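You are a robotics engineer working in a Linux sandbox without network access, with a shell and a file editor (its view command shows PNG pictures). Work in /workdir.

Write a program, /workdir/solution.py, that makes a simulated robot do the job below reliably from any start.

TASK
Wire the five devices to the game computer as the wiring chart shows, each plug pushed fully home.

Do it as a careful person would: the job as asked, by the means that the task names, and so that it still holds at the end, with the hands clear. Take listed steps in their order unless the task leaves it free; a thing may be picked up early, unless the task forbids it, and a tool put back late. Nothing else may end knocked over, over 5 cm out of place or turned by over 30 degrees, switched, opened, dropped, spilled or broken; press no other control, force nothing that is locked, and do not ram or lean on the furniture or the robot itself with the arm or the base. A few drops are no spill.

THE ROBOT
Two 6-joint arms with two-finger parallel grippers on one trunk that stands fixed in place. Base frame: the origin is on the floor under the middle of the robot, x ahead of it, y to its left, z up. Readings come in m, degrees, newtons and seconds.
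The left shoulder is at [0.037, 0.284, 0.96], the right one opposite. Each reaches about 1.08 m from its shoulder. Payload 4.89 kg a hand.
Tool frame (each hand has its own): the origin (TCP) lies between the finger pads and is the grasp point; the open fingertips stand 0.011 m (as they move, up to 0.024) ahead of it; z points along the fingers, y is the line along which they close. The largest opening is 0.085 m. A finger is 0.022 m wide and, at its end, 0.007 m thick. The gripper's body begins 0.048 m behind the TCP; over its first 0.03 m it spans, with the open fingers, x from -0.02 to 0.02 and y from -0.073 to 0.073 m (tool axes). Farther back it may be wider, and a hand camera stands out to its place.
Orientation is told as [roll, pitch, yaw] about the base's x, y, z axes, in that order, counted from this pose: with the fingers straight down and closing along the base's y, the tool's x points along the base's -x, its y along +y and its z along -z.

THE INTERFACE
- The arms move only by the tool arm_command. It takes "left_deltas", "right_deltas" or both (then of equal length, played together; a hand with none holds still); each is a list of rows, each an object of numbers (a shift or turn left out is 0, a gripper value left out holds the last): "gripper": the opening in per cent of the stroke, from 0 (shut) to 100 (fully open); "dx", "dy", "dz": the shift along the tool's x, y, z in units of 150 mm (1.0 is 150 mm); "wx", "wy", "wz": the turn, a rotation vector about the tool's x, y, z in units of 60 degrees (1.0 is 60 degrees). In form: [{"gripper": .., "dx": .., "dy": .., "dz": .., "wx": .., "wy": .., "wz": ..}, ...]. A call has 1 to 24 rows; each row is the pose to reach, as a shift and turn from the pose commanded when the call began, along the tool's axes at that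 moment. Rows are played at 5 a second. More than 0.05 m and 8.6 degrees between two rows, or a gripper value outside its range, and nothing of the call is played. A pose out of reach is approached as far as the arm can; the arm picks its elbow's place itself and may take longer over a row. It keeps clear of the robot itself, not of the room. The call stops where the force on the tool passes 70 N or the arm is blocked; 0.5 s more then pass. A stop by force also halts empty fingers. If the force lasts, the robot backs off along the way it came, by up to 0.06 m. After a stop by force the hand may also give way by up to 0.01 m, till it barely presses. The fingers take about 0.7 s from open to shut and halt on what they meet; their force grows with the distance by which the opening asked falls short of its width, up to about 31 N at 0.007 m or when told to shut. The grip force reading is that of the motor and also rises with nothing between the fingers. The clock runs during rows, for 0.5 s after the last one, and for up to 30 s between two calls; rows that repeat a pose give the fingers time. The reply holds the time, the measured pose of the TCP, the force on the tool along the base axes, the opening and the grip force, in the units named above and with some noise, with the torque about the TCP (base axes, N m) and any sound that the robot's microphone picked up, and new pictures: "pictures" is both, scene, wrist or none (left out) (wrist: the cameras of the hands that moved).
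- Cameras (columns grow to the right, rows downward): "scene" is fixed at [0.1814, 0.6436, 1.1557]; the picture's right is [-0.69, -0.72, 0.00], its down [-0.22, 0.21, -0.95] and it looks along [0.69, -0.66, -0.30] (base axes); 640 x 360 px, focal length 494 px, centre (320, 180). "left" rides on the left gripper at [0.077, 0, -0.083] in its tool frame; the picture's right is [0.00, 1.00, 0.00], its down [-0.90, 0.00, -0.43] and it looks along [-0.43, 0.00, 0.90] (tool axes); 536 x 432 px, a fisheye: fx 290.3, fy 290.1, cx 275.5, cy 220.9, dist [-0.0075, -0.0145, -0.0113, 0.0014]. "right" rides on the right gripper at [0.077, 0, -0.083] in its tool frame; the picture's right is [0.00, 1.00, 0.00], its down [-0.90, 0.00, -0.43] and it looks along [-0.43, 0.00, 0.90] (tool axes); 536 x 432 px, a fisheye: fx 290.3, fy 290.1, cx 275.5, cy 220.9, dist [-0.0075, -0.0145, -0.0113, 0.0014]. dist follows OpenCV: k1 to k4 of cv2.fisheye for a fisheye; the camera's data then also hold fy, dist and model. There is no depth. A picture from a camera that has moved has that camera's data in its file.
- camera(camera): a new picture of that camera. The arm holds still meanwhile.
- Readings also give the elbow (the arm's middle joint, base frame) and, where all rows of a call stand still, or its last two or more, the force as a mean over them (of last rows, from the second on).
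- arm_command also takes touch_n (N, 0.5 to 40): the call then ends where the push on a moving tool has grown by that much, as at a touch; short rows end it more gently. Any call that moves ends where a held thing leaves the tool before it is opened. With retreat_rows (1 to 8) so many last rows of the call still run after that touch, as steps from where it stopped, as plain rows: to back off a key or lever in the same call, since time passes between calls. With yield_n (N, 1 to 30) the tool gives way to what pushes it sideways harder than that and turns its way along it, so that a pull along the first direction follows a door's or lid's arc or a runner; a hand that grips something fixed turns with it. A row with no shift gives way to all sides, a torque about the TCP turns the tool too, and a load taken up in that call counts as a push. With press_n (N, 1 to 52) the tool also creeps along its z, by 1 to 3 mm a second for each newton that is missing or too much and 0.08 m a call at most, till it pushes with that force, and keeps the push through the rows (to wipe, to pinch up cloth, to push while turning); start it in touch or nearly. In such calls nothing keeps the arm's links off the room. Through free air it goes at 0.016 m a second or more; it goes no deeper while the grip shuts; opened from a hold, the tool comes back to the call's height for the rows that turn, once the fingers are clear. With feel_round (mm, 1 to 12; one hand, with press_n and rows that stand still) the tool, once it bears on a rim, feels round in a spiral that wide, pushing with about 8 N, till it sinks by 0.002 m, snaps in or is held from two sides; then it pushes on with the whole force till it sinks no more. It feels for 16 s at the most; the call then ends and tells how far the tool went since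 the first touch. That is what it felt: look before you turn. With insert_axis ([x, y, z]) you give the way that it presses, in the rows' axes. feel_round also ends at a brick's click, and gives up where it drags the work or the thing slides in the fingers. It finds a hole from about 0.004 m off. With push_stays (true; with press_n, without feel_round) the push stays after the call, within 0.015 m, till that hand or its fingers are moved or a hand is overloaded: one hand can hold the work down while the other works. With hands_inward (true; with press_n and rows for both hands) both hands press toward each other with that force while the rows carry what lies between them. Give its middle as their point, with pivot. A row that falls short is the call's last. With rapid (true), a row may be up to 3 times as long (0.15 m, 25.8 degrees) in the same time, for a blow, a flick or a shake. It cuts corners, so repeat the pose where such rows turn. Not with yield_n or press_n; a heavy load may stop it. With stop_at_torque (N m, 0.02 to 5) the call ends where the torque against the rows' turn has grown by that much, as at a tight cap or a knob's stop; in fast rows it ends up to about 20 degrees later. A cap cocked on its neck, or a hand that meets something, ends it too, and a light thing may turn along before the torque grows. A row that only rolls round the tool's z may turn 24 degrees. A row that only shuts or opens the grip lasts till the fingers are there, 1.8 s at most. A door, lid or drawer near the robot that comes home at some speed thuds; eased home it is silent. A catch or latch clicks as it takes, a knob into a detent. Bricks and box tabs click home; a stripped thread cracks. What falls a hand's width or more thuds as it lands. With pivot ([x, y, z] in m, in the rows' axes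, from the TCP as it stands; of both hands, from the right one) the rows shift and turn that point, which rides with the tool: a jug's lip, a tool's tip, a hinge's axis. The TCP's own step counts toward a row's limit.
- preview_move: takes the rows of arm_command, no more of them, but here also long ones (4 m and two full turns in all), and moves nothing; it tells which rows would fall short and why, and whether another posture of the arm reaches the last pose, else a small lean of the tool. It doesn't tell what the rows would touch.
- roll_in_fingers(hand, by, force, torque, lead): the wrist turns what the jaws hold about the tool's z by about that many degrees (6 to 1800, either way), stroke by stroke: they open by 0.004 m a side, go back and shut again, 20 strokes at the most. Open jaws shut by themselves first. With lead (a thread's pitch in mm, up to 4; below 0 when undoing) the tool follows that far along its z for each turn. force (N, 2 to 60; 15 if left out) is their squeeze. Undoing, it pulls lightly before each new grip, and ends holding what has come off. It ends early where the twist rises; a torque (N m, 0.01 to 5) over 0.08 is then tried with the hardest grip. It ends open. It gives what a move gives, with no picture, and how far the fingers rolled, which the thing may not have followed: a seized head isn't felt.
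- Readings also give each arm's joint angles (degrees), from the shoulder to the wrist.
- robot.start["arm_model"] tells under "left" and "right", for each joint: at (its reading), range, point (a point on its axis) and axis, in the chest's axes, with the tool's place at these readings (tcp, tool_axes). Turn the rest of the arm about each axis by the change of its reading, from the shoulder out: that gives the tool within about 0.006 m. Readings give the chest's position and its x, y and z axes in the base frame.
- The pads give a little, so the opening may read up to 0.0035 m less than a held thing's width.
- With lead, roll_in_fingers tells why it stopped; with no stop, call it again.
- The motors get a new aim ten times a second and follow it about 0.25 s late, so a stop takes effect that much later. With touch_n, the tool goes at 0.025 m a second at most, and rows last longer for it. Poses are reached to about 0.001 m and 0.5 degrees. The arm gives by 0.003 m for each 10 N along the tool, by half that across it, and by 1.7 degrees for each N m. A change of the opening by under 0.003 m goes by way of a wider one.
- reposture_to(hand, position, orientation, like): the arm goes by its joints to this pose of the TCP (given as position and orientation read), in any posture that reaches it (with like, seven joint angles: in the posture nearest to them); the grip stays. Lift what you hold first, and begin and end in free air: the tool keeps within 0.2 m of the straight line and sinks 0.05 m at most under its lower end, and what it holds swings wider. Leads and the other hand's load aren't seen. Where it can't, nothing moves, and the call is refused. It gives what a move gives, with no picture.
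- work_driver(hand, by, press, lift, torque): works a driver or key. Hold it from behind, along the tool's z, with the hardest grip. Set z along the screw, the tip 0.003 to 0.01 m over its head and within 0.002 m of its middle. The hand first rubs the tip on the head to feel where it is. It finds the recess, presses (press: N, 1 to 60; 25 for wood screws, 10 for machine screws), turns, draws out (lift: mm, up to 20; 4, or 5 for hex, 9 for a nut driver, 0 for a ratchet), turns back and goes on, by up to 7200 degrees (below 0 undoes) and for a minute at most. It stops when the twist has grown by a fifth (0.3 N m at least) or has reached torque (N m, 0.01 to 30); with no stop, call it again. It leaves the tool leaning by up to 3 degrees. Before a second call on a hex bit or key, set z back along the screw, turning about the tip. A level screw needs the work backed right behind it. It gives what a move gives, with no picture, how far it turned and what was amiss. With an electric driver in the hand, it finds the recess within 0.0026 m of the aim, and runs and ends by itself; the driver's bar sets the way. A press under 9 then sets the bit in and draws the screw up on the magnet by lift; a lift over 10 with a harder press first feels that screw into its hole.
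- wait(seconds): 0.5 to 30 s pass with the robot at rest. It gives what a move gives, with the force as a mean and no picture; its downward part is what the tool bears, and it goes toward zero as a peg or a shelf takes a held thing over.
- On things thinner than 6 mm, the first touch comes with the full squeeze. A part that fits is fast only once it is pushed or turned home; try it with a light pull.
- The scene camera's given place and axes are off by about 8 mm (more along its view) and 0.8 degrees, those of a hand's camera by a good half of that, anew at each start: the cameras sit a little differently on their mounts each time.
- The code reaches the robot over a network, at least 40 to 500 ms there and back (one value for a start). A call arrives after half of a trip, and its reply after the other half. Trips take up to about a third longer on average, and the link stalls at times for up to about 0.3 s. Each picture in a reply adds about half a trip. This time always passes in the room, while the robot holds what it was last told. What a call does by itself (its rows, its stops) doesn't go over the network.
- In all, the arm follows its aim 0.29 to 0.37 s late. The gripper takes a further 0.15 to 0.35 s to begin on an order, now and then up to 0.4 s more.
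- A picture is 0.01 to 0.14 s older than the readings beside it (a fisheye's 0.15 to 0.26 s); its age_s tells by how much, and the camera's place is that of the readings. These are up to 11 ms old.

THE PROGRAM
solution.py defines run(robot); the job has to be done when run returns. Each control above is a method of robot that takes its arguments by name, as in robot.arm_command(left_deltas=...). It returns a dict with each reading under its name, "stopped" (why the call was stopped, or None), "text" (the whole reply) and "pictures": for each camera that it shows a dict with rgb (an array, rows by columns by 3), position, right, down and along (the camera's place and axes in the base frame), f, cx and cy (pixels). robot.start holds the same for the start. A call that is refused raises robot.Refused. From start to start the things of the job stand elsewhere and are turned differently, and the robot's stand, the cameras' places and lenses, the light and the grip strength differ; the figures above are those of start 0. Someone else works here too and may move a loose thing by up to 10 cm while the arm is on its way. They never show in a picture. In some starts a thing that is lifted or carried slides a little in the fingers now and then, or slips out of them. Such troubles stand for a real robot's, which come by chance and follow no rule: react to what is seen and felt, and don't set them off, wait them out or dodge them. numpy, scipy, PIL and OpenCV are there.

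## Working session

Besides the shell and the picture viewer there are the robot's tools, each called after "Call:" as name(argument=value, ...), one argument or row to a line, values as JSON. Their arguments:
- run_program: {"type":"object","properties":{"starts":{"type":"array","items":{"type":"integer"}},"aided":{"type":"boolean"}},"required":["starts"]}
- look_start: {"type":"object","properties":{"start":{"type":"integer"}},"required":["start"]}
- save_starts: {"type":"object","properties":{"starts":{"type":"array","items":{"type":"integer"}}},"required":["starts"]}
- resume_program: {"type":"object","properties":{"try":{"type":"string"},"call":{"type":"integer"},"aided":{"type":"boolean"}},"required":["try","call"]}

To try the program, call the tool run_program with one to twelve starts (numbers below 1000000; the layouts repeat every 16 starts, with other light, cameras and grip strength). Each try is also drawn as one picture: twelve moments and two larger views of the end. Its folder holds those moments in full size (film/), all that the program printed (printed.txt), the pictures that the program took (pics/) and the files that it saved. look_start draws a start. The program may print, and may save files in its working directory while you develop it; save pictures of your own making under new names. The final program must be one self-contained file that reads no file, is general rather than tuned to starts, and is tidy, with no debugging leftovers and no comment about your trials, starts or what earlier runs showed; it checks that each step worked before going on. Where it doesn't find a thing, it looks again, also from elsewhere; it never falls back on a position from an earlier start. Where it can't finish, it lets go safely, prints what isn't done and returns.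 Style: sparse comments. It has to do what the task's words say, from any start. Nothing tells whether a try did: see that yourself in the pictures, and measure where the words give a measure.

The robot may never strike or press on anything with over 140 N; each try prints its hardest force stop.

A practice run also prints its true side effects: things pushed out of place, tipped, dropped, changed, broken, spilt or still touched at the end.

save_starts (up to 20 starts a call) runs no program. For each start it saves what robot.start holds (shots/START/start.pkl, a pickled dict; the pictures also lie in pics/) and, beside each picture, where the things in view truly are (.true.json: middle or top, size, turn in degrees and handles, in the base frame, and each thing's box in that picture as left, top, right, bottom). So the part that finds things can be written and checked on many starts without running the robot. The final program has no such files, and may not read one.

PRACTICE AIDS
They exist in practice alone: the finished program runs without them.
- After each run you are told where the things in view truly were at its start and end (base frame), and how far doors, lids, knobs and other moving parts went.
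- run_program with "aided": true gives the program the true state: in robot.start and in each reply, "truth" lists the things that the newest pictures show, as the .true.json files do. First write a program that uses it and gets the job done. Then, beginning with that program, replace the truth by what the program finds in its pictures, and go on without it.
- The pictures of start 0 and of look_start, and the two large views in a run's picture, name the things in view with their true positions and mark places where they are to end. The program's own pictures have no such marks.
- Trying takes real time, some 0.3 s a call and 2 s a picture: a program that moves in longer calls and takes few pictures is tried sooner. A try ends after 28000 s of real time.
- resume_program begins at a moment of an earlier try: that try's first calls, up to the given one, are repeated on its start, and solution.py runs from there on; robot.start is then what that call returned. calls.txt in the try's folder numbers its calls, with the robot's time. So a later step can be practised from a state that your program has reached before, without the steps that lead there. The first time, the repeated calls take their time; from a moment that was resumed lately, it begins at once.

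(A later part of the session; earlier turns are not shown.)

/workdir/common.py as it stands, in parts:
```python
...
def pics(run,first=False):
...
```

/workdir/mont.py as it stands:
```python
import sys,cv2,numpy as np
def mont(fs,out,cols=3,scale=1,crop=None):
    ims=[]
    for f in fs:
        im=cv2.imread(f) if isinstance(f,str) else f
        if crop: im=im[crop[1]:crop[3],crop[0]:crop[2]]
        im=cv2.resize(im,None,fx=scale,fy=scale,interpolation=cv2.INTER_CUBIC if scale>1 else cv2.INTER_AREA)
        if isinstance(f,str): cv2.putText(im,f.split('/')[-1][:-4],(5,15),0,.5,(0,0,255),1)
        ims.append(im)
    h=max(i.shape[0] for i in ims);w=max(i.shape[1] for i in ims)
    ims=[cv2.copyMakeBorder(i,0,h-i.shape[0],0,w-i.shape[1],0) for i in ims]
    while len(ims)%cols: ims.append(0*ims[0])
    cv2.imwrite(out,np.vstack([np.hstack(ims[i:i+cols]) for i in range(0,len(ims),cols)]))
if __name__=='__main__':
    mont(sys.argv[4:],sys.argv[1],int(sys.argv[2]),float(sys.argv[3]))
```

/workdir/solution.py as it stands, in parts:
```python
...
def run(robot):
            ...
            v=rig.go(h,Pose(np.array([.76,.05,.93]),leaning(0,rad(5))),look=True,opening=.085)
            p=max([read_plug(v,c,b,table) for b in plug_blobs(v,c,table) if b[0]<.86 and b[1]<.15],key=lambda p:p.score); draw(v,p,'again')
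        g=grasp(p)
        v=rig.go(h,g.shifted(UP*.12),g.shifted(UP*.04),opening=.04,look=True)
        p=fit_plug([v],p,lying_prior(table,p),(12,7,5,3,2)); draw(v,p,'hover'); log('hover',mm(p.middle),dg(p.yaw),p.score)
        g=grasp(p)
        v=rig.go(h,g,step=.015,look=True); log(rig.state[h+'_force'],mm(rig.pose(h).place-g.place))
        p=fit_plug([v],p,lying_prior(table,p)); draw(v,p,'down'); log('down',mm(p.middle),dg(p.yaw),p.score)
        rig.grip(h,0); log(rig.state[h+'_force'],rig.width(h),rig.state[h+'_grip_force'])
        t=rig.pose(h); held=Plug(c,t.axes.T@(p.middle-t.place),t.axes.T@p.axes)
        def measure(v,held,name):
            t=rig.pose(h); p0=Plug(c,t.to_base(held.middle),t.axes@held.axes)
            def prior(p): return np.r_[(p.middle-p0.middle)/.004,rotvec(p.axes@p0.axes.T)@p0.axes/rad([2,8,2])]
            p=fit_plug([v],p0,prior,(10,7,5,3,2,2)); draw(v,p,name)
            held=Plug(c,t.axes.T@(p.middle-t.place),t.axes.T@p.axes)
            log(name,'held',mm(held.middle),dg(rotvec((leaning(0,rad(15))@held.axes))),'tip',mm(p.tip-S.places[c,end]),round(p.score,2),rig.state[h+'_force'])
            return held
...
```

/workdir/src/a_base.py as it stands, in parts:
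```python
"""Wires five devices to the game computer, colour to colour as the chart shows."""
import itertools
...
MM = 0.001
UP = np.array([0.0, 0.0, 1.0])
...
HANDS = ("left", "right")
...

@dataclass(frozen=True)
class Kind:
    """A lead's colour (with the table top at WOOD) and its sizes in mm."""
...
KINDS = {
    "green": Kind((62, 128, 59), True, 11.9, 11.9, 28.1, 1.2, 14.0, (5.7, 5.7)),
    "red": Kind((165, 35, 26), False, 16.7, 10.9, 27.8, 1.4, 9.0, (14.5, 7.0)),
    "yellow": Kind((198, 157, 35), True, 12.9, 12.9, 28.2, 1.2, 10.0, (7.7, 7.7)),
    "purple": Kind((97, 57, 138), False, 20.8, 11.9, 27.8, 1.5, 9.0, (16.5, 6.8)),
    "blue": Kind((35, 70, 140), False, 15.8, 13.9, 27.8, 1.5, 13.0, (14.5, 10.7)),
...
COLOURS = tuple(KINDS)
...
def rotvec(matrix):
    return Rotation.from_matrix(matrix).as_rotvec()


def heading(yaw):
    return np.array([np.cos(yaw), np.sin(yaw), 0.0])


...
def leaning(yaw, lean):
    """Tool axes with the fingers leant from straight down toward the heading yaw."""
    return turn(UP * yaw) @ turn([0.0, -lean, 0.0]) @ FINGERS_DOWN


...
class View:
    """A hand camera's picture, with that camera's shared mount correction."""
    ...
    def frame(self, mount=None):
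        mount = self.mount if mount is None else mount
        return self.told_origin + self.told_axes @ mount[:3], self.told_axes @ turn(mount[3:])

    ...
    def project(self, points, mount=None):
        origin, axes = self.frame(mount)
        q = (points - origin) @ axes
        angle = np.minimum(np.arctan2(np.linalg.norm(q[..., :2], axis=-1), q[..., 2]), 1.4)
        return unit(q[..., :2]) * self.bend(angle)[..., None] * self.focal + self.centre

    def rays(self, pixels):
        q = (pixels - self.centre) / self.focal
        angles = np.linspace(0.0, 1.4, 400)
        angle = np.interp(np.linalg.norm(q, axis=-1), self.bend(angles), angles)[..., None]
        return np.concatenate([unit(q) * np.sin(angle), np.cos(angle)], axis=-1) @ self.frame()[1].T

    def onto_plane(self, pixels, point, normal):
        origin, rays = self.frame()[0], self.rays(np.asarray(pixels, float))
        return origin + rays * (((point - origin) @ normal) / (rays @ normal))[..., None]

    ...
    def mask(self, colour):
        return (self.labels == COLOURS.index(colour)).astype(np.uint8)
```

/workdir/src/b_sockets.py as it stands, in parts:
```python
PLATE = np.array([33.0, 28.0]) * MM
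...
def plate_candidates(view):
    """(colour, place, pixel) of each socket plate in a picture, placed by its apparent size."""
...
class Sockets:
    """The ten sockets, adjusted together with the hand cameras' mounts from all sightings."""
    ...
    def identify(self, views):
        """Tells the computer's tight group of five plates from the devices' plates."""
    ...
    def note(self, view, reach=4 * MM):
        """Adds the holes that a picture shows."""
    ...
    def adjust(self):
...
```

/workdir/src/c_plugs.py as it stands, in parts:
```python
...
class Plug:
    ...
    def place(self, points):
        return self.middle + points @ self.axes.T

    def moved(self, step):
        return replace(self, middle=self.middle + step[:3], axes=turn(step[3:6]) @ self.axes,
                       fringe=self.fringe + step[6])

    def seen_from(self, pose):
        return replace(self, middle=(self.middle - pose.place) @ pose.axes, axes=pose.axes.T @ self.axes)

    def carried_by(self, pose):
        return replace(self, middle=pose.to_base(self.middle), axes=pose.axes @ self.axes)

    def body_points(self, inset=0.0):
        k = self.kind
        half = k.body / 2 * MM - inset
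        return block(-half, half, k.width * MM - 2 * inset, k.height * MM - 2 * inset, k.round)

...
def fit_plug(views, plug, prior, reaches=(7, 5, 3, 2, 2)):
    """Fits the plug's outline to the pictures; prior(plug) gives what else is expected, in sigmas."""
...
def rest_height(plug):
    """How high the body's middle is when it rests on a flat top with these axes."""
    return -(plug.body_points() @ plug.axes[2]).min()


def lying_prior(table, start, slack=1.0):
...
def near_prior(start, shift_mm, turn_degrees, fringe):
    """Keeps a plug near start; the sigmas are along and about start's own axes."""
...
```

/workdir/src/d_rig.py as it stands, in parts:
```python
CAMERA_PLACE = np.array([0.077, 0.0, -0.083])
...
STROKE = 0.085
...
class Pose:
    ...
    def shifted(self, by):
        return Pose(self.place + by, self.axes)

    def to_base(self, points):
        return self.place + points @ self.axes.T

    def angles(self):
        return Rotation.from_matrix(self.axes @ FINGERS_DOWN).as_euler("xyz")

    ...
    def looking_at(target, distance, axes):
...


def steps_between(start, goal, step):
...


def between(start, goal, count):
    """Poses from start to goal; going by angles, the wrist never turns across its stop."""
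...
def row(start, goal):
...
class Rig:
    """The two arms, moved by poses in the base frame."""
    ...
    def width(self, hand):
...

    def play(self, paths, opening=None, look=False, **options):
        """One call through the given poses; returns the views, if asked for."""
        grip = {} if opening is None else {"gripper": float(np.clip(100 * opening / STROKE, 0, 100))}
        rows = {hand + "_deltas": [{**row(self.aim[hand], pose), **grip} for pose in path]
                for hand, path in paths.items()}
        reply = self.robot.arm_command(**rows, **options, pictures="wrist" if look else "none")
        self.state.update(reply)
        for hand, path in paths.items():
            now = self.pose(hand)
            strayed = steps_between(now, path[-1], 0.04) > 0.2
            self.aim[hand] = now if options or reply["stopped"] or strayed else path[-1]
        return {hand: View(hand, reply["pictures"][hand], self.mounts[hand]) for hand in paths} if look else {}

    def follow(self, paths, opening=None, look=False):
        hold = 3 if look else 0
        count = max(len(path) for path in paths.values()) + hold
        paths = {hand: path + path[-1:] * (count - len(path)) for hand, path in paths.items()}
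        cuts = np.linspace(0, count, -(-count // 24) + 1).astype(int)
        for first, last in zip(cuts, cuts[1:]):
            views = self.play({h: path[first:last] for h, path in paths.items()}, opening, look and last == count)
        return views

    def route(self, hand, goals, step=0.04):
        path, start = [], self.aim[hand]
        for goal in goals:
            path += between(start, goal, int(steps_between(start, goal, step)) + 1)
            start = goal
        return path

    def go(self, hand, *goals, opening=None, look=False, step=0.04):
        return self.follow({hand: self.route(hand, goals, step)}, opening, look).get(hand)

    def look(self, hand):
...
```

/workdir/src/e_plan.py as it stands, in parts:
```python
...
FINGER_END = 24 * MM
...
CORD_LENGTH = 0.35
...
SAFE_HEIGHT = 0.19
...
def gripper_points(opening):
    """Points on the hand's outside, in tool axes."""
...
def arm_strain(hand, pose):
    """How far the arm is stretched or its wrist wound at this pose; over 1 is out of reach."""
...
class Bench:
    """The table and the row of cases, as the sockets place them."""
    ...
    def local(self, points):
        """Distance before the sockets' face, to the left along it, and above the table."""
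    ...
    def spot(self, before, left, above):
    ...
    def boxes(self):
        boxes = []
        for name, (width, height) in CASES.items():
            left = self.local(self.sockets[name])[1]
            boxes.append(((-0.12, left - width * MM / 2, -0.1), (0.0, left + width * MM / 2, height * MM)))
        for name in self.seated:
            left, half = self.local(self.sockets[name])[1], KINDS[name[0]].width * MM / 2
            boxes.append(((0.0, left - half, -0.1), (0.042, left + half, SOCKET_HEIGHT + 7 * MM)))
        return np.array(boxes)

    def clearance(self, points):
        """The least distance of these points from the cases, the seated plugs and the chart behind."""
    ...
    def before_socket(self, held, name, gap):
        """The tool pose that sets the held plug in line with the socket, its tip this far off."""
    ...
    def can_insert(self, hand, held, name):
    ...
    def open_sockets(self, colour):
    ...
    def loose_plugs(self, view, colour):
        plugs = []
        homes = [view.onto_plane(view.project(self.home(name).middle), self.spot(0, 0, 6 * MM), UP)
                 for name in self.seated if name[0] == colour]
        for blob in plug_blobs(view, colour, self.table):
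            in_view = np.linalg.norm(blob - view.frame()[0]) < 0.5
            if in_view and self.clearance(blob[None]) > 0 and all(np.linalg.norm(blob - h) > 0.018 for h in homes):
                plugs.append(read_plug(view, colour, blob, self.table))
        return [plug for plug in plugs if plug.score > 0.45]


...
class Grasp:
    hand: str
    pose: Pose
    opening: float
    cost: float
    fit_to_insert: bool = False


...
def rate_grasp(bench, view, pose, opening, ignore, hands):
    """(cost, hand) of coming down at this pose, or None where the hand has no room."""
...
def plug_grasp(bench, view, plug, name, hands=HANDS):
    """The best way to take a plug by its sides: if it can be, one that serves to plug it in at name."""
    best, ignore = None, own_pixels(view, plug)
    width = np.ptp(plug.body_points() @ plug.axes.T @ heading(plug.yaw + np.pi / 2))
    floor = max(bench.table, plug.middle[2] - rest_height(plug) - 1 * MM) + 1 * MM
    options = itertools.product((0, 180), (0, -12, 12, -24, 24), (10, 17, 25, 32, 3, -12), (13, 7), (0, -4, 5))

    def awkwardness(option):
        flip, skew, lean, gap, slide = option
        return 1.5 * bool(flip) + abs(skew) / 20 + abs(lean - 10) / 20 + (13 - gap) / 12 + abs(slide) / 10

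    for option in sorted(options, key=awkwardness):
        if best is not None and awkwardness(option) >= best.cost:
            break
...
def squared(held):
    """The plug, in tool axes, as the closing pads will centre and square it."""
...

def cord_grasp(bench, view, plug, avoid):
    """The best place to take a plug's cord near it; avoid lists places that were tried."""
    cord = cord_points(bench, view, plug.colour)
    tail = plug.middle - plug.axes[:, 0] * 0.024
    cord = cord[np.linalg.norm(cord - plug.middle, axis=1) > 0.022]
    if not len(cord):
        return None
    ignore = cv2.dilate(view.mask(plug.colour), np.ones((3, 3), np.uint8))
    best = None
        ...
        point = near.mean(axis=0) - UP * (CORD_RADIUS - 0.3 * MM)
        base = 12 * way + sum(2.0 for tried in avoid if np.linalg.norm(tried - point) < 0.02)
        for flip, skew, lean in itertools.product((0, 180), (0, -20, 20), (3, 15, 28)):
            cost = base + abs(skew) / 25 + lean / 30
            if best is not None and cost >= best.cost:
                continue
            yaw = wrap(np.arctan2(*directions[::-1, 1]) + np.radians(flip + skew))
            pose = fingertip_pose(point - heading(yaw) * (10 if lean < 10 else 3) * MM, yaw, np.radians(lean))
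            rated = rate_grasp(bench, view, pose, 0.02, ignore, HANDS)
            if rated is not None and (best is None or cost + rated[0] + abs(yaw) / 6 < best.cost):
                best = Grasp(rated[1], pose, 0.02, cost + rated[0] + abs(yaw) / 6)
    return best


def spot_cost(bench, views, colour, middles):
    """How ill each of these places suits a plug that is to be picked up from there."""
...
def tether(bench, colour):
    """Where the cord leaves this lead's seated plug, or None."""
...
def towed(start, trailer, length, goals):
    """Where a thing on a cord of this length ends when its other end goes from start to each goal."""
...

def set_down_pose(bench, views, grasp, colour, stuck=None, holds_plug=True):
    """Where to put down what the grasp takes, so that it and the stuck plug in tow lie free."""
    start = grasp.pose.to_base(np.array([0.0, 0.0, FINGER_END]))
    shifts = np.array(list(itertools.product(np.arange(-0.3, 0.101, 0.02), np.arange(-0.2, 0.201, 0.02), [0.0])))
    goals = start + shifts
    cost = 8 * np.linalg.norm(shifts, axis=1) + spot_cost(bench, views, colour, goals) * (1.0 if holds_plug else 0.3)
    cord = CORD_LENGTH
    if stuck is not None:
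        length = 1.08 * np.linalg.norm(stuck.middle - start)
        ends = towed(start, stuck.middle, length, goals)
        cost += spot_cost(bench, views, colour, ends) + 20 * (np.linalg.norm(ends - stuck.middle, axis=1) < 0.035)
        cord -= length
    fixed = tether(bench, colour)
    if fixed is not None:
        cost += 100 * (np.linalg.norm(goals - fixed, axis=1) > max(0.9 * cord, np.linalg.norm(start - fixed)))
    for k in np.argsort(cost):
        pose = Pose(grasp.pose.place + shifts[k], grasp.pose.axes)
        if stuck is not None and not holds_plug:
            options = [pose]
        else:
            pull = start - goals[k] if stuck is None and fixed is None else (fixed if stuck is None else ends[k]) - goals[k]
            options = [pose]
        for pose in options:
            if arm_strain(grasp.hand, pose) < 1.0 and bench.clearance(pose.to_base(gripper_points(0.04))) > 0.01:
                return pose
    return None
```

View /workdir/v/a.png

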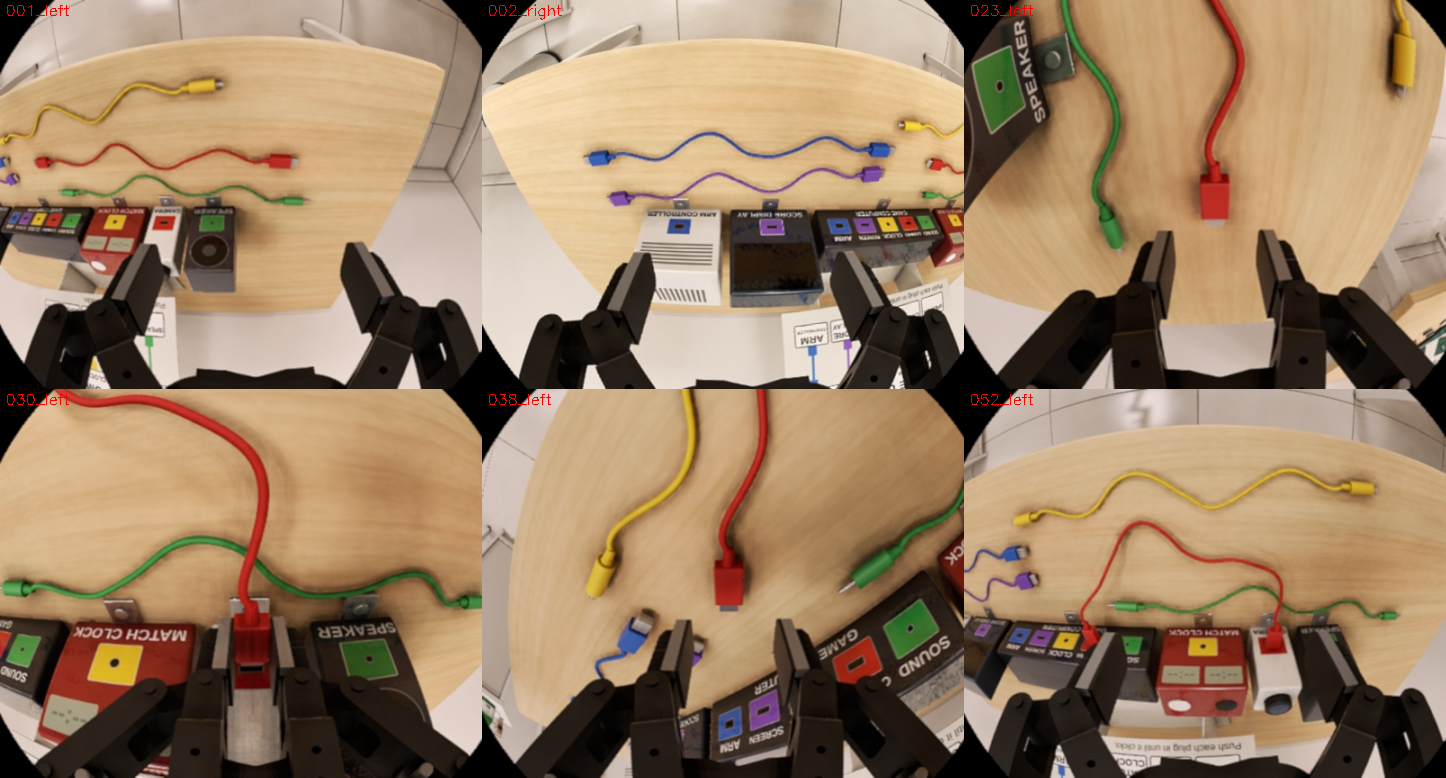

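```bash
cd /workdir && python3 - <<'E'
import re
s=open('src/e_plan.py').read()
i=s.index('def set_down_pose(')
s=s[:i]+'''def set_down(bench, views, hand, pose, colour, holds_plug, stuck=None):
    """(cost, pose) of the best place to put down what is held at pose, with the stuck plug in tow."""
    start = pose.to_base(np.array([0.0, 0.0, FINGER_END]))
    shifts = np.array(list(itertools.product(np.arange(-0.3, 0.121, 0.015), np.arange(-0.21, 0.211, 0.015), [0.0])))
    goals = start + shifts
    cost = 8 * np.linalg.norm(shifts, axis=1) + spot_cost(bench, views, colour, goals) * (1.0 if holds_plug else 0.2)
    cord = CORD_LENGTH
    if stuck is not None:
        length = 1.08 * np.linalg.norm(stuck.middle - start)
        ends = towed(start, stuck.middle, length, goals)
        # On a short piece of cord the plug rides along more than it trails.
        stiff = np.clip(1.2 - length / 0.1, 0.0, 1.0)
        ends += stiff * (stuck.middle + shifts - ends)
        cost += spot_cost(bench, views, colour, ends) + 20 * (np.linalg.norm(ends - stuck.middle, axis=1) < 0.035)
        cord -= length
    fixed = tether(bench, colour)
    if fixed is not None:
        cost += 100 * (np.linalg.norm(goals - fixed, axis=1) > max(0.9 * cord, np.linalg.norm(start - fixed)))
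    for k in np.argsort(cost):
        goal = pose.shifted(shifts[k])
        if arm_strain(hand, goal) < 0.98 and bench.clearance(goal.to_base(gripper_points(0.04))) > 0.01:
            return cost[k], goal
    return np.inf, pose


def way_across(bench, start, goal, points):
    """The shortest way from start to goal on which these points of the tool keep off the cases."""
    def room(poses):
        return bench.clearance(np.vstack([pose.to_base(points) for pose in poses]))

    needed = min(12 * MM, room([start, goal]) - 1 * MM)
    line = [start] + between(start, goal, 4)
    ways = [[goal]] + [[Pose(line[along].place - bench.inward * out, line[turned].axes), goal]
                       for out in (0.02, 0.04, 0.07, 0.1, 0.14, 0.2) for along in (2, 1, 0) for turned in (2, 0, 4)]
    for way in ways:
        if room([p for a, b in zip([start] + way, way) for p in between(a, b, 16)]) >= needed:
            return way
    high = bench.table + SAFE_HEIGHT
    return [pose.shifted(UP * (high - pose.place[2])) for pose in (start, goal)] + [goal]
'''
s=s.replace("boxes.append(((-0.12, left","boxes.append(((-0.2, left")
s=s.replace('''            in_view = np.linalg.norm(blob - view.frame()[0]) < 0.5
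            if in_view and self.clearance(blob[None]) > 0 and all(np.linalg.norm(blob - h) > 0.018 for h in homes):
''','''            before, left, _ = self.local(blob)
            in_the_open = before > 0 or (before > -0.13 and not right_end < left < left_end)
            in_view = np.linalg.norm(blob - view.frame()[0]) < 0.5
            if in_view and in_the_open and all(np.linalg.norm(blob - home) > 0.018 for home in homes):
''')
s=s.replace('''        plugs = []
        homes =''','''        plugs = []
        right_end, left_end = np.sort(self.boxes()[..., 1].ravel())[[0, -1]]
        homes =''')
s=s.replace("floor = max(bench.table, plug.middle[2] - rest_height(plug) - 1 * MM) + 1 * MM","floor = max(bench.table, plug.middle[2] - rest_height(plug) - 1.5 * MM) + 0.3 * MM")
s=s.replace("(0, -12, 12, -24, 24), (10, 17, 25, 32, 3, -12)","(0, -12, 12, -24, 24), (12, 18, 25, 32, 4, -12)").replace("abs(lean - 10) / 20","abs(lean - 12) / 20")
s=s.replace('def cord_grasp(bench, view, plug, avoid):','def cord_grasp(bench, view, plug, avoid, hands=HANDS):').replace("rated = rate_grasp(bench, view, pose, 0.02, ignore, HANDS)","rated = rate_grasp(bench, view, pose, 0.02, ignore, hands)")
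s=s.replace('''    opening: float
    cost: float
    fit_to_insert: bool = False
''','''    opening: float
    cost: float
    fit_to_insert: bool = False
''')
open('src/e_plan.py','w').write(s)

s=open('src/d_rig.py').read()
a=s.index('    def play(self'); b=s.index('    def route(self')
s=s[:a]+'''    def play(self, paths, opening=None, look=False, **options):
        """One call through the given poses; returns its reply."""
        grip = {} if opening is None else {"gripper": float(np.clip(100 * opening / STROKE, 0, 100))}
        rows = {hand + "_deltas": [{**row(self.aim[hand], pose), **grip} for pose in path]
                for hand, path in paths.items()}
        reply = self.robot.arm_command(**rows, **options, pictures="wrist" if look else "none")
        self.state.update(reply)
        for hand, path in paths.items():
            now = self.pose(hand)
            astray = reply["stopped"] or "press_n" in options or steps_between(now, path[-1], 0.02) > 0.4
            log('   call', '%.1f' % reply['time'], hand, len(path), 'err', mm(now.place - path[-1].place), dg(rotvec(now.axes @ path[-1].axes.T)), 'F', reply[hand + '_force'], 'w', mm(self.width(hand)), options, reply['stopped'] or '', [l for l in reply['text'].splitlines() if l.startswith('heard') or 'first touch' in l or 'short' in l] or '')  #D
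            # Rows count from the commanded pose, which is not told; the readings keep our copy true.
            self.aim[hand] = now if astray else between(path[-1], now, 5)[0]
        return reply

    def follow(self, paths, opening=None, look=False):
        """Goes through the poses, which must be in free air; returns the views, if asked for."""
        count = max(len(path) for path in paths.values()) + (3 if look else 0)
        paths = {hand: path + path[-1:] * (count - len(path)) for hand, path in paths.items()}
        cuts = np.linspace(0, count, -(-count // 24) + 1).astype(int)
        for first, last in zip(cuts, cuts[1:]):
            reply = self.play({h: path[first:last] for h, path in paths.items()}, opening, look and last == count)
            if reply["stopped"]:
                raise Mishap(reply["stopped"])
            if any(steps_between(self.pose(h), path[last - 1], 0.02) > 0.6 for h, path in paths.items()):
                raise Mishap("the arm fell short of its aim")
        return {hand: View(hand, reply["pictures"][hand], self.mounts[hand]) for hand in paths} if look else {}

'''+s[b:]
s=s.replace('''@dataclass
class Pose:''','''class Mishap(Exception):
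    """A step did not go as planned."""


@dataclass
class Pose:''')
s=s.replace("def route(self, hand, goals, step=0.04):","def route(self, hand, goals, step=0.035):").replace("look=False, step=0.04):","look=False, step=0.035):")
s+='''
    def lower(self, hand, goal):
        """Comes down gently to goal; returns by how much a touch kept it from there."""
        self.play({hand: self.route(hand, [goal], 0.01)}, touch_n=14)
        return self.pose(hand).place[2] - goal.place[2]

    def press(self, hand, way, force, **options):
        """Pushes along way; tells whether something snapped in."""
        reply = self.play({hand: [self.aim[hand]] * 10}, press_n=force,
                          insert_axis=(way @ self.aim[hand].axes).tolist(), **options)
        heard = [line for line in reply["text"].splitlines() if line.startswith("heard")]
        return any("snap" in line or "click" in line for line in heard)
'''
open('src/d_rig.py','w').write(s)
E
cat > src/f_job.py <<'E'


HOVER = 0.07
CARRY = 0.06
STAND_OFF = 0.03
SIDES = dict(zip(HANDS, (1, -1)))
MOST_STEPS = 45


def find_sockets(rig):
    """Finds the sockets, then looks at them from several sides to true up the hand cameras."""
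    sockets, views = Sockets(rig.mounts), []
    for ahead, height, lean in ((0.70, 0.96, 20), (0.63, 1.0, 25), (0.74, 1.02, 10)):
        for middle in (0.155, -0.145):
            poses = {hand: Pose(np.array([ahead, middle + 0.175 * side, height]), leaning(0.0, np.radians(lean)))
                     for hand, side in SIDES.items()}
            views += rig.follow({hand: rig.route(hand, [poses[hand]]) for hand in HANDS}, look=True).values()
        if sockets.identify(views):
            break
    else:
        raise Mishap("the ten sockets were not all found")
    middle = sockets.places["yellow", "computer"]
    for yaw, lean in np.radians([(45, 15), (0, 45), (-45, 15), (0, 0)]):
        poses = {hand: Pose.looking_at(middle + (-0.03, 0.05 + 0.17 * side, 0.0), 0.27, leaning(yaw, lean))
                 for hand, side in SIDES.items()}
        for view in rig.follow({hand: rig.route(hand, [poses[hand]]) for hand in HANDS}, look=True).values():
            sockets.note(view, 10 * MM)
        sockets.adjust()
    log('mounts', [mm(m) for m in rig.mounts.values()], 'yc', mm(sockets.places['yellow', 'computer']), 'yaw', dg(sockets.yaw), len(sockets.sightings), 'rms', np.sqrt(np.mean([(v.project(sockets.places[n]) - u) ** 2 for v, n, u in sockets.sightings])))  #D
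    return sockets


@dataclass
class Step:
    """One thing to do: plug in, or move a plug or its cord so that a plug comes free."""
    cost: float
    grasp: Grasp
    plug: Plug
    socket: tuple = None
    by_cord: bool = False
    stuck: Plug = None


class Job:
    def __init__(self, rig, sockets):
        self.rig, self.bench = rig, Bench(sockets)
        self.views = []
        self.tried = []

    def risen(self, hand):
        aim = self.rig.aim[hand]
        return aim.shifted(UP * max(0.0, self.bench.table + SAFE_HEIGHT - aim.place[2]))

    def parked(self, hand):
        return Pose(self.bench.spot(0.28, 0.45 * SIDES[hand], 0.3), leaning(self.bench.yaw, 0.0))

    def look_over(self, before, apart):
        axes = leaning(self.bench.yaw, np.radians(5))
        goals = {hand: Pose(self.bench.spot(before, apart * side, 0.3) - axes @ CAMERA_PLACE, axes)
                 for hand, side in SIDES.items()}
        paths = {hand: self.rig.route(hand, [self.risen(hand), goals[hand]]) for hand in HANDS}
        return list(self.rig.follow(paths, STROKE, look=True).values())

    def survey(self):
        """The loose plugs of each colour, each with the view that shows it best."""
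        self.views, seen = [], {colour: [] for colour in COLOURS}
        for before, apart in ((0.22, 0.22), (0.14, 0.38), (0.3, 0.17)):
            views = self.look_over(before, apart)
            self.views += views
            loose = {}
            for colour, sightings in seen.items():
                wanted = len(self.bench.open_sockets(colour))
                if wanted:
                    sightings += [(plug, view) for view in views for plug in self.bench.loose_plugs(view, colour)]
                    loose[colour] = distinct(sightings)[:wanted]
            if all(sum(p.score > 0.6 for p, _ in found) == len(self.bench.open_sockets(c)) for c, found in loose.items()):
                break
        log('loose', {c: [(mm(self.bench.local(p.middle)[:2]), dg(p.yaw), round(float(p.score), 2), 'side' * int(abs(p.axes[2, 2]) < .7)) for p, _ in f] for c, f in loose.items()})  #D
        return loose

    def tries_at(self, place):
        return sum(np.linalg.norm((place - other)[:2]) < 0.025 for other in self.tried)

    def steps_for(self, plug, view, mate):
        """The ways to get on with one loose plug; mate is its lead's other loose plug and view."""
        bench, colour = self.bench, plug.colour
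        names = sorted(bench.open_sockets(colour), key=lambda name: bench.local(bench.sockets[name])[1])
        rival = bench.local(mate[0].middle)[1] if mate else np.mean([bench.local(bench.sockets[n])[1] for n in names])
        name = names[-1] if bench.local(plug.middle)[1] > rival else names[0]
        grasp = plug_grasp(bench, view, plug, name)
        doubt = 10 * max(0.0, 0.75 - plug.score)
        steps = []
        if grasp is not None:
            cost = grasp.cost + doubt + 3 * self.tries_at(plug.middle)
            steps.append(Step(cost + 8 * bench.local(plug.middle)[0] + 1.5 * (name[1] == "device"), grasp, plug, name))
            if grasp.fit_to_insert and cost < 3:
                return steps
        # A plug against the cases is freed first, before other leads come to lie over it.
        walled = grasp is None or not grasp.fit_to_insert
        base = doubt + (-15 if walled else 4)
        if walled and steps:
            steps[0].cost += base + set_down(bench, self.views, grasp.hand, grasp.pose, colour, True)[0]
        tows = [(cord_grasp(bench, view, plug, self.tried), plug, True)]
        if mate:
            tows.append((plug_grasp(bench, mate[1], mate[0], None), mate[0], False))
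        for grasp, taken, by_cord in tows:
            if grasp is not None:
                cost = set_down(bench, self.views, grasp.hand, grasp.pose, colour, not by_cord, plug)[0]
                cost += grasp.cost + (0 if by_cord else 1 + 3 * self.tries_at(taken.middle))
                steps.append(Step(base + cost, grasp, taken, None, by_cord, plug))
        return steps

    def next_step(self):
        steps = []
        for found in self.survey().values():
            for k, (plug, view) in enumerate(found):
                steps += self.steps_for(plug, view, found[1 - k] if len(found) == 2 else None)
        for s in sorted(steps, key=lambda s: s.cost)[:5]: log('  option %.1f' % s.cost, '%.1f' % s.grasp.cost, s.plug.colour, mm(self.bench.local(s.grasp.pose.place)[:2]), dg(s.grasp.pose.angles()), s.grasp.hand, s.socket, 'fit' * s.grasp.fit_to_insert, 'cord' * s.by_cord, 'tow' * (s.stuck is not None))  #D
        return min(steps, key=lambda step: step.cost, default=None)

    def hover(self, step):
        """Goes over the grasp and plans it anew from there, as the lead may have been moved."""
        rig, bench, hand = self.rig, self.bench, step.grasp.hand
        idle = HANDS[1 - HANDS.index(hand)]
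        for _ in range(4):
            over = step.grasp.pose.shifted(UP * HOVER)
            high = over.shifted(UP * (bench.table + SAFE_HEIGHT - over.place[2]))
            if steps_between(rig.aim[idle], self.parked(idle), 0.02) > 1:
                rig.follow({hand: rig.route(hand, [high]), idle: rig.route(idle, [self.parked(idle)])})
            start = rig.aim[hand]
            way = way_across(bench, start, over, gripper_points(0.05)) if start.place[2] < high.place[2] - 0.02 else [over]
            view = rig.go(hand, *way, opening=max(step.grasp.opening, 0.03), look=True)
            near = [plug for plug in bench.loose_plugs(view, step.plug.colour)
                    if np.linalg.norm(plug.middle - step.plug.middle) < 0.12]
            plug = max(near, key=lambda p: p.score - 3 * np.linalg.norm(p.middle - step.plug.middle), default=None)
            if plug is not None:
                plug = fit_plug([view], plug, lying_prior(bench.table, plug, 2.0), (3, 2, 2))
                draw(view, plug, 'hover')  #D
            elif not step.by_cord:
                raise Mishap("the plug is not where it was seen")
            plug = plug or step.plug
            grasp = (cord_grasp(bench, view, plug, self.tried, [hand]) if step.by_cord
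                     else plug_grasp(bench, view, plug, step.socket, [hand]))
            if grasp is None:
                raise Mishap("there is no room for the hand")
            log('hover', mm(bench.local(plug.middle)), dg(plug.yaw), 'pitch', dg(plug.axes[2, 0]), '%.2f' % plug.score, 'grasp %.1f' % grasp.cost, mm(bench.local(grasp.pose.place)), dg(grasp.pose.angles()), mm(grasp.opening), grasp.fit_to_insert)  #D
            step = replace(step, grasp=grasp, plug=plug, stuck=plug if step.by_cord else step.stuck)
            if np.linalg.norm(grasp.pose.place + UP * HOVER - over.place) < 0.03:
                return step
        raise Mishap("the lead does not stay put")

    def take(self, step):
        """Comes down on the grasp and shuts; returns the plug in tool axes, if it is a plug."""
        rig, grasp, hand = self.rig, step.grasp, step.grasp.hand
        over = grasp.pose.shifted(UP * HOVER)
        way = way_across(self.bench, rig.aim[hand], over, gripper_points(grasp.opening))
        rig.go(hand, *way, grasp.pose.shifted(UP * 0.02), opening=grasp.opening, step=0.02)
        if rig.lower(hand, grasp.pose) > 4.5 * MM:
            raise Mishap("a finger came down on something")
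        before = rig.pose(hand)
        rig.grip(hand, 0.0)
        if step.by_cord:
            if not 1 * MM < rig.width(hand) < 6 * MM:
                raise Mishap("the fingers did not close on one cord")
            return None
        expected = squared(step.plug.seen_from(before))
        if not -3.0 * MM < rig.width(hand) - np.ptp(expected.body_points() @ expected.axes[1]) < 2.5 * MM:
            raise Mishap("the fingers did not close on the plug alone")
        return self.read_held(hand, rig.look(hand), expected, (3.0, 0.7, 0.5), (1.0, 2.0, 1.0), 1.5)

    def read_held(self, hand, view, held, shift_mm, turn_degrees, fringe):
        pose = self.rig.pose(hand)
        expected = held.carried_by(pose)
        plug = fit_plug([view], expected, near_prior(expected, shift_mm, turn_degrees, fringe), (12, 7, 5, 3, 2, 2))
        draw(view, plug, 'held')  #D
        log('held', mm(plug.seen_from(pose).middle), 'moved', mm((plug.middle - expected.middle) @ expected.axes), dg(rotvec(plug.axes @ expected.axes.T) @ expected.axes), 'fringe %.2f score %.2f' % (plug.fringe, plug.score))  #D
        if plug.score < 0.4:
            raise Mishap("the plug is not seen in the fingers")
        return plug.seen_from(pose)

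    def carry(self, hand, goal, held=None, look=False):
        """Lifts what is held, takes it low over the table and brings it to goal from above."""
        rig, bench = self.rig, self.bench
        level = bench.table + FINGER_END + CARRY
        start, end = (pose.shifted(UP * max(0.0, level - pose.place[2])) for pose in (rig.aim[hand], goal))
        points = gripper_points(rig.width(hand))
        if held is not None:
            points = np.vstack([points, held.tip])
        return rig.go(hand, start, *way_across(bench, start, end, points), goal, look=look, step=0.02)

    def plug_in(self, hand, held, name):
        """Brings the held plug to its socket and pushes it in until it clicks."""
        rig, bench = self.rig, self.bench
        view = self.carry(hand, bench.before_socket(held, name, STAND_OFF), held, look=True)
        for spiral in (3, 5, 8):
            held = self.read_held(hand, view, held, (3.0, 0.5, 1.5), (1.0, 5.0, 1.5), 0.2)
            if not bench.can_insert(hand, held, name):
                break
            rig.go(hand, bench.before_socket(held, name, 4 * MM), step=0.007)
            log('tip', mm(bench.local(rig.pose(hand).to_base(held.tip)) - bench.local(bench.sockets[name])))  #D
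            clicked = rig.press(hand, bench.inward, 20, feel_round=spiral)
            depth = (rig.pose(hand).to_base(held.tip) - bench.sockets[name]) @ bench.inward
            log('tip', mm(bench.local(rig.pose(hand).to_base(held.tip)) - bench.local(bench.sockets[name])), clicked)  #D
            if clicked or (depth > 3 * MM and rig.press(hand, bench.inward, 35)):
                bench.seated.add(name)
                self.release(hand)
                return
            back = rig.aim[hand].shifted(-bench.inward * (max(depth, 0.0) + 8 * MM))
            view = rig.go(hand, back, bench.before_socket(held, name, STAND_OFF), step=0.007, look=True)
        raise Mishap("the plug did not click in")

    def release(self, hand):
        rig = self.rig
        rig.grip(hand, rig.width(hand) + 10 * MM)
        rig.go(hand, rig.aim[hand].shifted(UP * 0.04), step=0.015)

    def put_down(self, hand, step, held=None):
        """Lays what is held on a free part of the table."""
        rig, bench = self.rig, self.bench
        now = rig.aim[hand]
        low = now.shifted(UP * (bench.table + 1 * MM - now.to_base(gripper_points(0.02))[:, 2].min()))
        cost, goal = set_down(bench, self.views, hand, low, step.plug.colour, not step.by_cord, step.stuck)
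        log('put down %.1f' % cost, mm(bench.local(goal.place)))  #D
        self.carry(hand, goal.shifted(UP * 0.02), held)
        rig.lower(hand, goal)
        self.release(hand)

    def let_go(self, hand, step):
        """Frees the hand after a mishap, without letting anything fall."""
        rig = self.rig
        if rig.width(hand) > 1 * MM and rig.state[hand + "_grip_force"] > 5:
            if rig.aim[hand].place[2] > self.bench.table + FINGER_END + 0.015:
                try:
                    return self.put_down(hand, step)
                except Mishap:
                    pass
        self.release(hand)

    def do(self, step):
        hand = step.grasp.hand
        log('STEP', step.plug.colour, step.socket, hand)  #D
        try:
            step = self.hover(step)
            held = self.take(step)
            if step.socket is not None and self.bench.can_insert(hand, held, step.socket):
                self.plug_in(hand, held, step.socket)
                return
            self.put_down(hand, step, held)
        except Mishap as mishap:
            print(f"{step.plug.colour} lead: {mishap}")
            log('MISHAP', mishap)  #D
            self.let_go(hand, step)
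        self.tried.append(step.grasp.pose.to_base(np.array([0.0, 0.0, FINGER_END])))

    def wire(self):
        for _ in range(MOST_STEPS):
            if len(self.bench.seated) == len(self.bench.sockets):
                break
            step = self.next_step()
            if step is None:
                break
            self.do(step)
        self.look_over(0.22, 0.22)  #D
        self.look_over(0.10, 0.22)  #D


def distinct(sightings):
    """One sighting for each plug, the surest first."""
    kept = []
    for plug, view in sorted(sightings, key=lambda s: np.linalg.norm(s[0].middle - s[1].frame()[0]) / 2 - s[0].score):
        if all(np.linalg.norm(plug.middle - other.middle) > 0.025 for other, _ in kept):
            kept.append((plug, view))
    return kept


def run(robot):
    rig = Rig(robot)
    job = Job(rig, find_sockets(rig))
    job.wire()
    print("seated", len(job.bench.seated))
E
cat > build.sh <<'E'
#!/bin/bash
cd /workdir
if [ "$1" = final ]; then
  cat src/a_base.py src/b_sockets.py src/c_plugs.py src/d_rig.py src/e_plan.py src/f_job.py | grep -v '#D$' > solution.py
else
  cat src/a_base.py src/b_sockets.py src/c_plugs.py src/d_rig.py src/e_plan.py src/dbg.py ${1:-src/f_job.py} $2 > solution.py
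fi
python3 -m py_compile solution.py
E
chmod +x build.sh; ./build.sh
cat > lib.py <<'E'
import os,sys,time
from common import *
for f in 'a_base b_sockets c_plugs d_rig e_plan f_job'.split():
    exec(compile(open(f'/workdir/src/{f}.py').read(),f'src/{f}.py','exec'))
def log(*a): print(*a)
def mm(x): return np.round(np.asarray(x) * 1000, 1).tolist()
def dg(x): return np.round(np.degrees(x), 1).tolist()
def draw(*a,**k): pass
def calib(run,n=12):
    mounts={h:np.zeros(6) for h in HANDS}
    P=pics(run); V=[View(h,p,mounts[h]) for h,p in P]
    for v,(h,p) in zip(V,P): v.name=p['name']
    S=Sockets(mounts); assert S.identify(V[:4])
    for k in range(4,min(n,len(V)),2):
        for v in V[k:k+2]: S.note(v,10*MM)
        S.adjust()
    return V,S
E
cat > t9.py <<'E'
from lib import *
for run in ['006_start0']+[f'004_start{s}' for s in [1,4,6,9,13]]:
    t=time.time(); V,S=calib(run); print(run,mm(S.places['yellow','computer']),len(S.sightings),'%.1fs'%(time.time()-t))
    job=Job(None,S); job.look_over=lambda *a: V[:4]
    t=time.time(); s=job.next_step(); print('%.1fs'%(time.time()-t))
    if s.stuck is not None or not s.grasp.fit_to_insert:
        c,g=set_down(job.bench,job.views,s.grasp.hand,s.grasp.pose,s.plug.colour,not s.by_cord,s.stuck); print('down',c,mm(job.bench.local(g.place)))
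E
python3 t9.py
```

```text
Traceback (most recent call last):
  File "/workdir/t9.py", line 3, in <module>
    t=time.time(); V,S=calib(run); print(run,mm(S.places['yellow','computer']),len(S.sightings),'%.1fs'%(time.time()-t))
                       ~~~~~^^^^^
  File "/workdir/lib.py", line 13, in calib
    S=Sockets(mounts); assert S.identify(V[:4])
                              ~~~~~~~~~~^^^^^^^
AssertionError
```

```bash
cd /workdir && cat > t10.py <<'E'
from lib import *
run=sys.argv[1]
mounts={h:np.zeros(6) for h in HANDS}
P=pics(run); V=[View(h,p,mounts[h]) for h,p in P[:4]]
for v in V:
    print([(c,mm(p)) for c,p,u in plate_candidates(v)])
    origin = v.frame()[0]
    for colour in COLOURS:
        count, parts, stats, middles = cv2.connectedComponentsWithStats(v.mask(colour), connectivity=4)
        for k in range(1, count):
            ray = v.rays(middles[k])
            if stats[k, cv2.CC_STAT_AREA] < 40 or ray[0] < 0.3: continue
            flat = v.onto_plane(np.argwhere(parts == k)[:, ::-1], origin + ray, heading(0.0))
            (_, _), sides, _ = cv2.minAreaRect(flat[:, 1:].astype(np.float32))
            scale = PLATE / np.maximum(sorted(sides, reverse=True), 1e-6)
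            if scale.max()<.7: print('   ',colour,middles[k].round(),stats[k,4],scale.round(3),mm(origin+ray*scale.mean()))
pal=np.array([KINDS[c].rgb for c in COLOURS]+[(255,255,255),(0,0,0)],np.uint8)
from mont import mont
mont([pal[v.labels][:,:,::-1].copy() for v in V],'v/a.png',2,1.3)
E
python3 t10.py 006_start0
```

```text
[('green', [859.0, 54.4, 801.3]), ('green', [866.3, 280.3, 793.3]), ('red', [939.1, 181.2, 734.4]), ('yellow', [851.8, 144.7, 806.6])]
    green [109. 210.] 304 [0.077 0.339] [715.9, 215.7, 885.8]
    green [ 79. 245.] 259 [0.402 0.467] [859.8, 54.9, 801.6]
    green [235. 247.] 469 [0.354 0.348] [866.4, 280.4, 793.4]
    red [247. 176.] 858 [0.033 0.175] [659.1, 319.2, 930.5]
    red [ 51. 180.] 198 [0.165 0.561] [744.4, 73.6, 802.4]
    red [131. 254.] 1598 [0.126 0.123] [684.5, 269.7, 946.9]
    red [ 59. 244.] 183 [0.485 0.51 ] [880.0, -10.9, 786.5]
    red [182. 247.] 286 [0.444 0.486] [939.8, 181.2, 735.2]
    yellow [137. 113.] 1673 [0.03 0.08] [616.2, 304.7, 967.9]
    yellow [ 43. 243.] 199 [0.449 0.478] [845.3, -7.2, 813.4]
    yellow [128. 246.] 366 [0.374 0.378] [852.2, 145.0, 806.8]
    purple [ 28. 242.] 146 [0.485 0.562] [860.6, -70.6, 801.6]
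[('green', [868.2, 262.1, 798.1]), ('green', [858.6, 24.7, 804.6]), ('red', [891.9, -15.9, 778.1]), ('yellow', [849.2, -56.4, 811.6]), ('yellow', [867.2, 114.2, 798.3]), ('purple', [869.3, -242.1, 794.6]), ('purple', [861.9, -99.8, 801.3]), ('blue', [888.1, -153.3, 780.3])]
    green [355. 213.] 510 [0.06 0.32] [723.5, 30.5, 879.5]
    green [473. 248.] 236 [0.418 0.475] [868.5, 261.8, 798.2]
    green [314. 252.] 530 [0.337 0.336] [859.1, 24.3, 805.1]
    red [355. 174.] 883 [0.034 0.148] [648.0, 3.6, 939.8]
    red [524. 195.] 143 [0.254 0.623] [771.5, 314.7, 790.3]
    red [373. 263.] 2229 [0.107 0.099] [675.1, 12.8, 954.2]
    red [436. 249.] 222 [0.494 0.505] [930.5, 242.5, 749.5]
    red [279. 253.] 449 [0.376 0.377] [893.1, -16.0, 779.6]
    yellow [353. 120.] 2248 [0.02  0.077] [616.0, -8.6, 968.6]
    yellow [243. 253.] 550 [0.33  0.318] [849.8, -56.8, 812.5]
    yellow [383. 251.] 401 [0.363 0.377] [867.1, 113.9, 798.0]
    purple [176. 193.] 601 [0.079 0.236] [691.4, -74.0, 896.9]
    purple [ 23. 220.] 113 [0.309 0.696] [823.1, -409.6, 787.2]
    purple [111. 248.] 302 [0.417 0.409] [870.0, -241.8, 795.0]
    purple [209. 251.] 484 [0.357 0.338] [862.2, -99.4, 801.5]
    blue [173. 161.] 499 [0.095 0.293] [696.5, -87.5, 858.6]
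    blue [ 52. 244.] 99 [0.658 0.669] [966.8, -486.4, 717.1]
    blue [176. 250.] 345 [0.389 0.4  ] [888.2, -152.9, 780.3]
[('green', [862.6, 257.3, 793.5]), ('green', [865.3, 23.6, 793.3]), ('red', [867.8, -19.4, 791.8]), ('red', [932.4, 232.0, 736.4]), ('yellow', [852.2, 107.9, 803.2]), ('yellow', [841.1, -53.2, 813.6]), ('purple', [864.0, -103.1, 795.5]), ('blue', [884.5, -158.7, 779.2])]
    green [311. 208.] 526 [0.059 0.332] [730.9, 53.7, 868.9]
    green [446. 243.] 295 [0.388 0.433] [862.9, 256.9, 793.5]
    green [271. 249.] 527 [0.338 0.35 ] [866.1, 23.8, 794.3]
    red [347. 171.] 1115 [0.028 0.142] [646.6, 50.3, 943.5]
    red [340. 259.] 2237 [0.115 0.099] [682.2, 53.2, 948.1]
    red [235. 249.] 476 [0.369 0.331] [868.4, -19.3, 792.5]
    red [403. 245.] 256 [0.462 0.492] [933.2, 231.5, 736.9]
    yellow [321. 112.] 2332 [0.02  0.071] [616.8, 36.8, 969.5]
    yellow [344. 247.] 476 [0.344 0.33 ] [852.2, 108.0, 803.2]
    yellow [201. 248.] 518 [0.327 0.319] [841.2, -52.7, 813.6]
    purple [142. 189.] 457 [0.116 0.281] [709.9, -58.2, 871.8]
    purple [ 83. 246.] 264 [0.423 0.42 ] [856.0, -231.9, 803.8]
    purple [169. 248.] 437 [0.36  0.373] [864.2, -102.5, 795.5]
    blue [131. 161.] 382 [0.101 0.303] [694.0, -66.5, 860.9]
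    blue [138. 248.] 294 [0.401 0.426] [885.3, -159.1, 780.5]
[('green', [844.4, -22.3, 817.3]), ('red', [875.5, -29.3, 792.3]), ('yellow', [838.8, -105.9, 820.9]), ('purple', [870.1, -121.6, 796.1]), ('purple', [895.0, -258.2, 775.5]), ('blue', [885.0, -156.2, 784.3]), ('blue', [931.8, -402.8, 746.1])]
    green [492. 247.] 229 [0.41  0.454] [844.9, -22.9, 817.0]
    red [506. 182.] 159 [0.249 0.513] [751.0, -45.0, 795.7]
    red [515. 262.] 933 [0.093 0.161] [668.6, -225.1, 963.3]
    red [473. 247.] 233 [0.439 0.475] [875.4, -29.8, 791.5]
    yellow [493. 142.] 443 [0.057 0.276] [650.8, -206.4, 900.5]
    yellow [525. 244.] 163 [0.481 0.485] [840.6, 51.9, 820.6]
    yellow [450. 248.] 363 [0.36  0.388] [839.0, -106.5, 820.4]
    purple [299. 205.] 1220 [0.028 0.207] [676.4, -309.9, 923.8]
    purple [425. 249.] 337 [0.394 0.405] [870.1, -121.8, 795.9]
    purple [322. 252.] 416 [0.369 0.398] [895.4, -258.1, 776.1]
    blue [363. 163.] 789 [0.034 0.167] [651.0, -289.6, 930.6]
    blue [134. 175.] 371 [0.173 0.34 ] [730.2, -438.7, 826.1]
    blue [396. 251.] 314 [0.395 0.406] [885.6, -156.8, 784.6]
    blue [219. 251.] 279 [0.414 0.454] [931.9, -402.7, 746.2]
```

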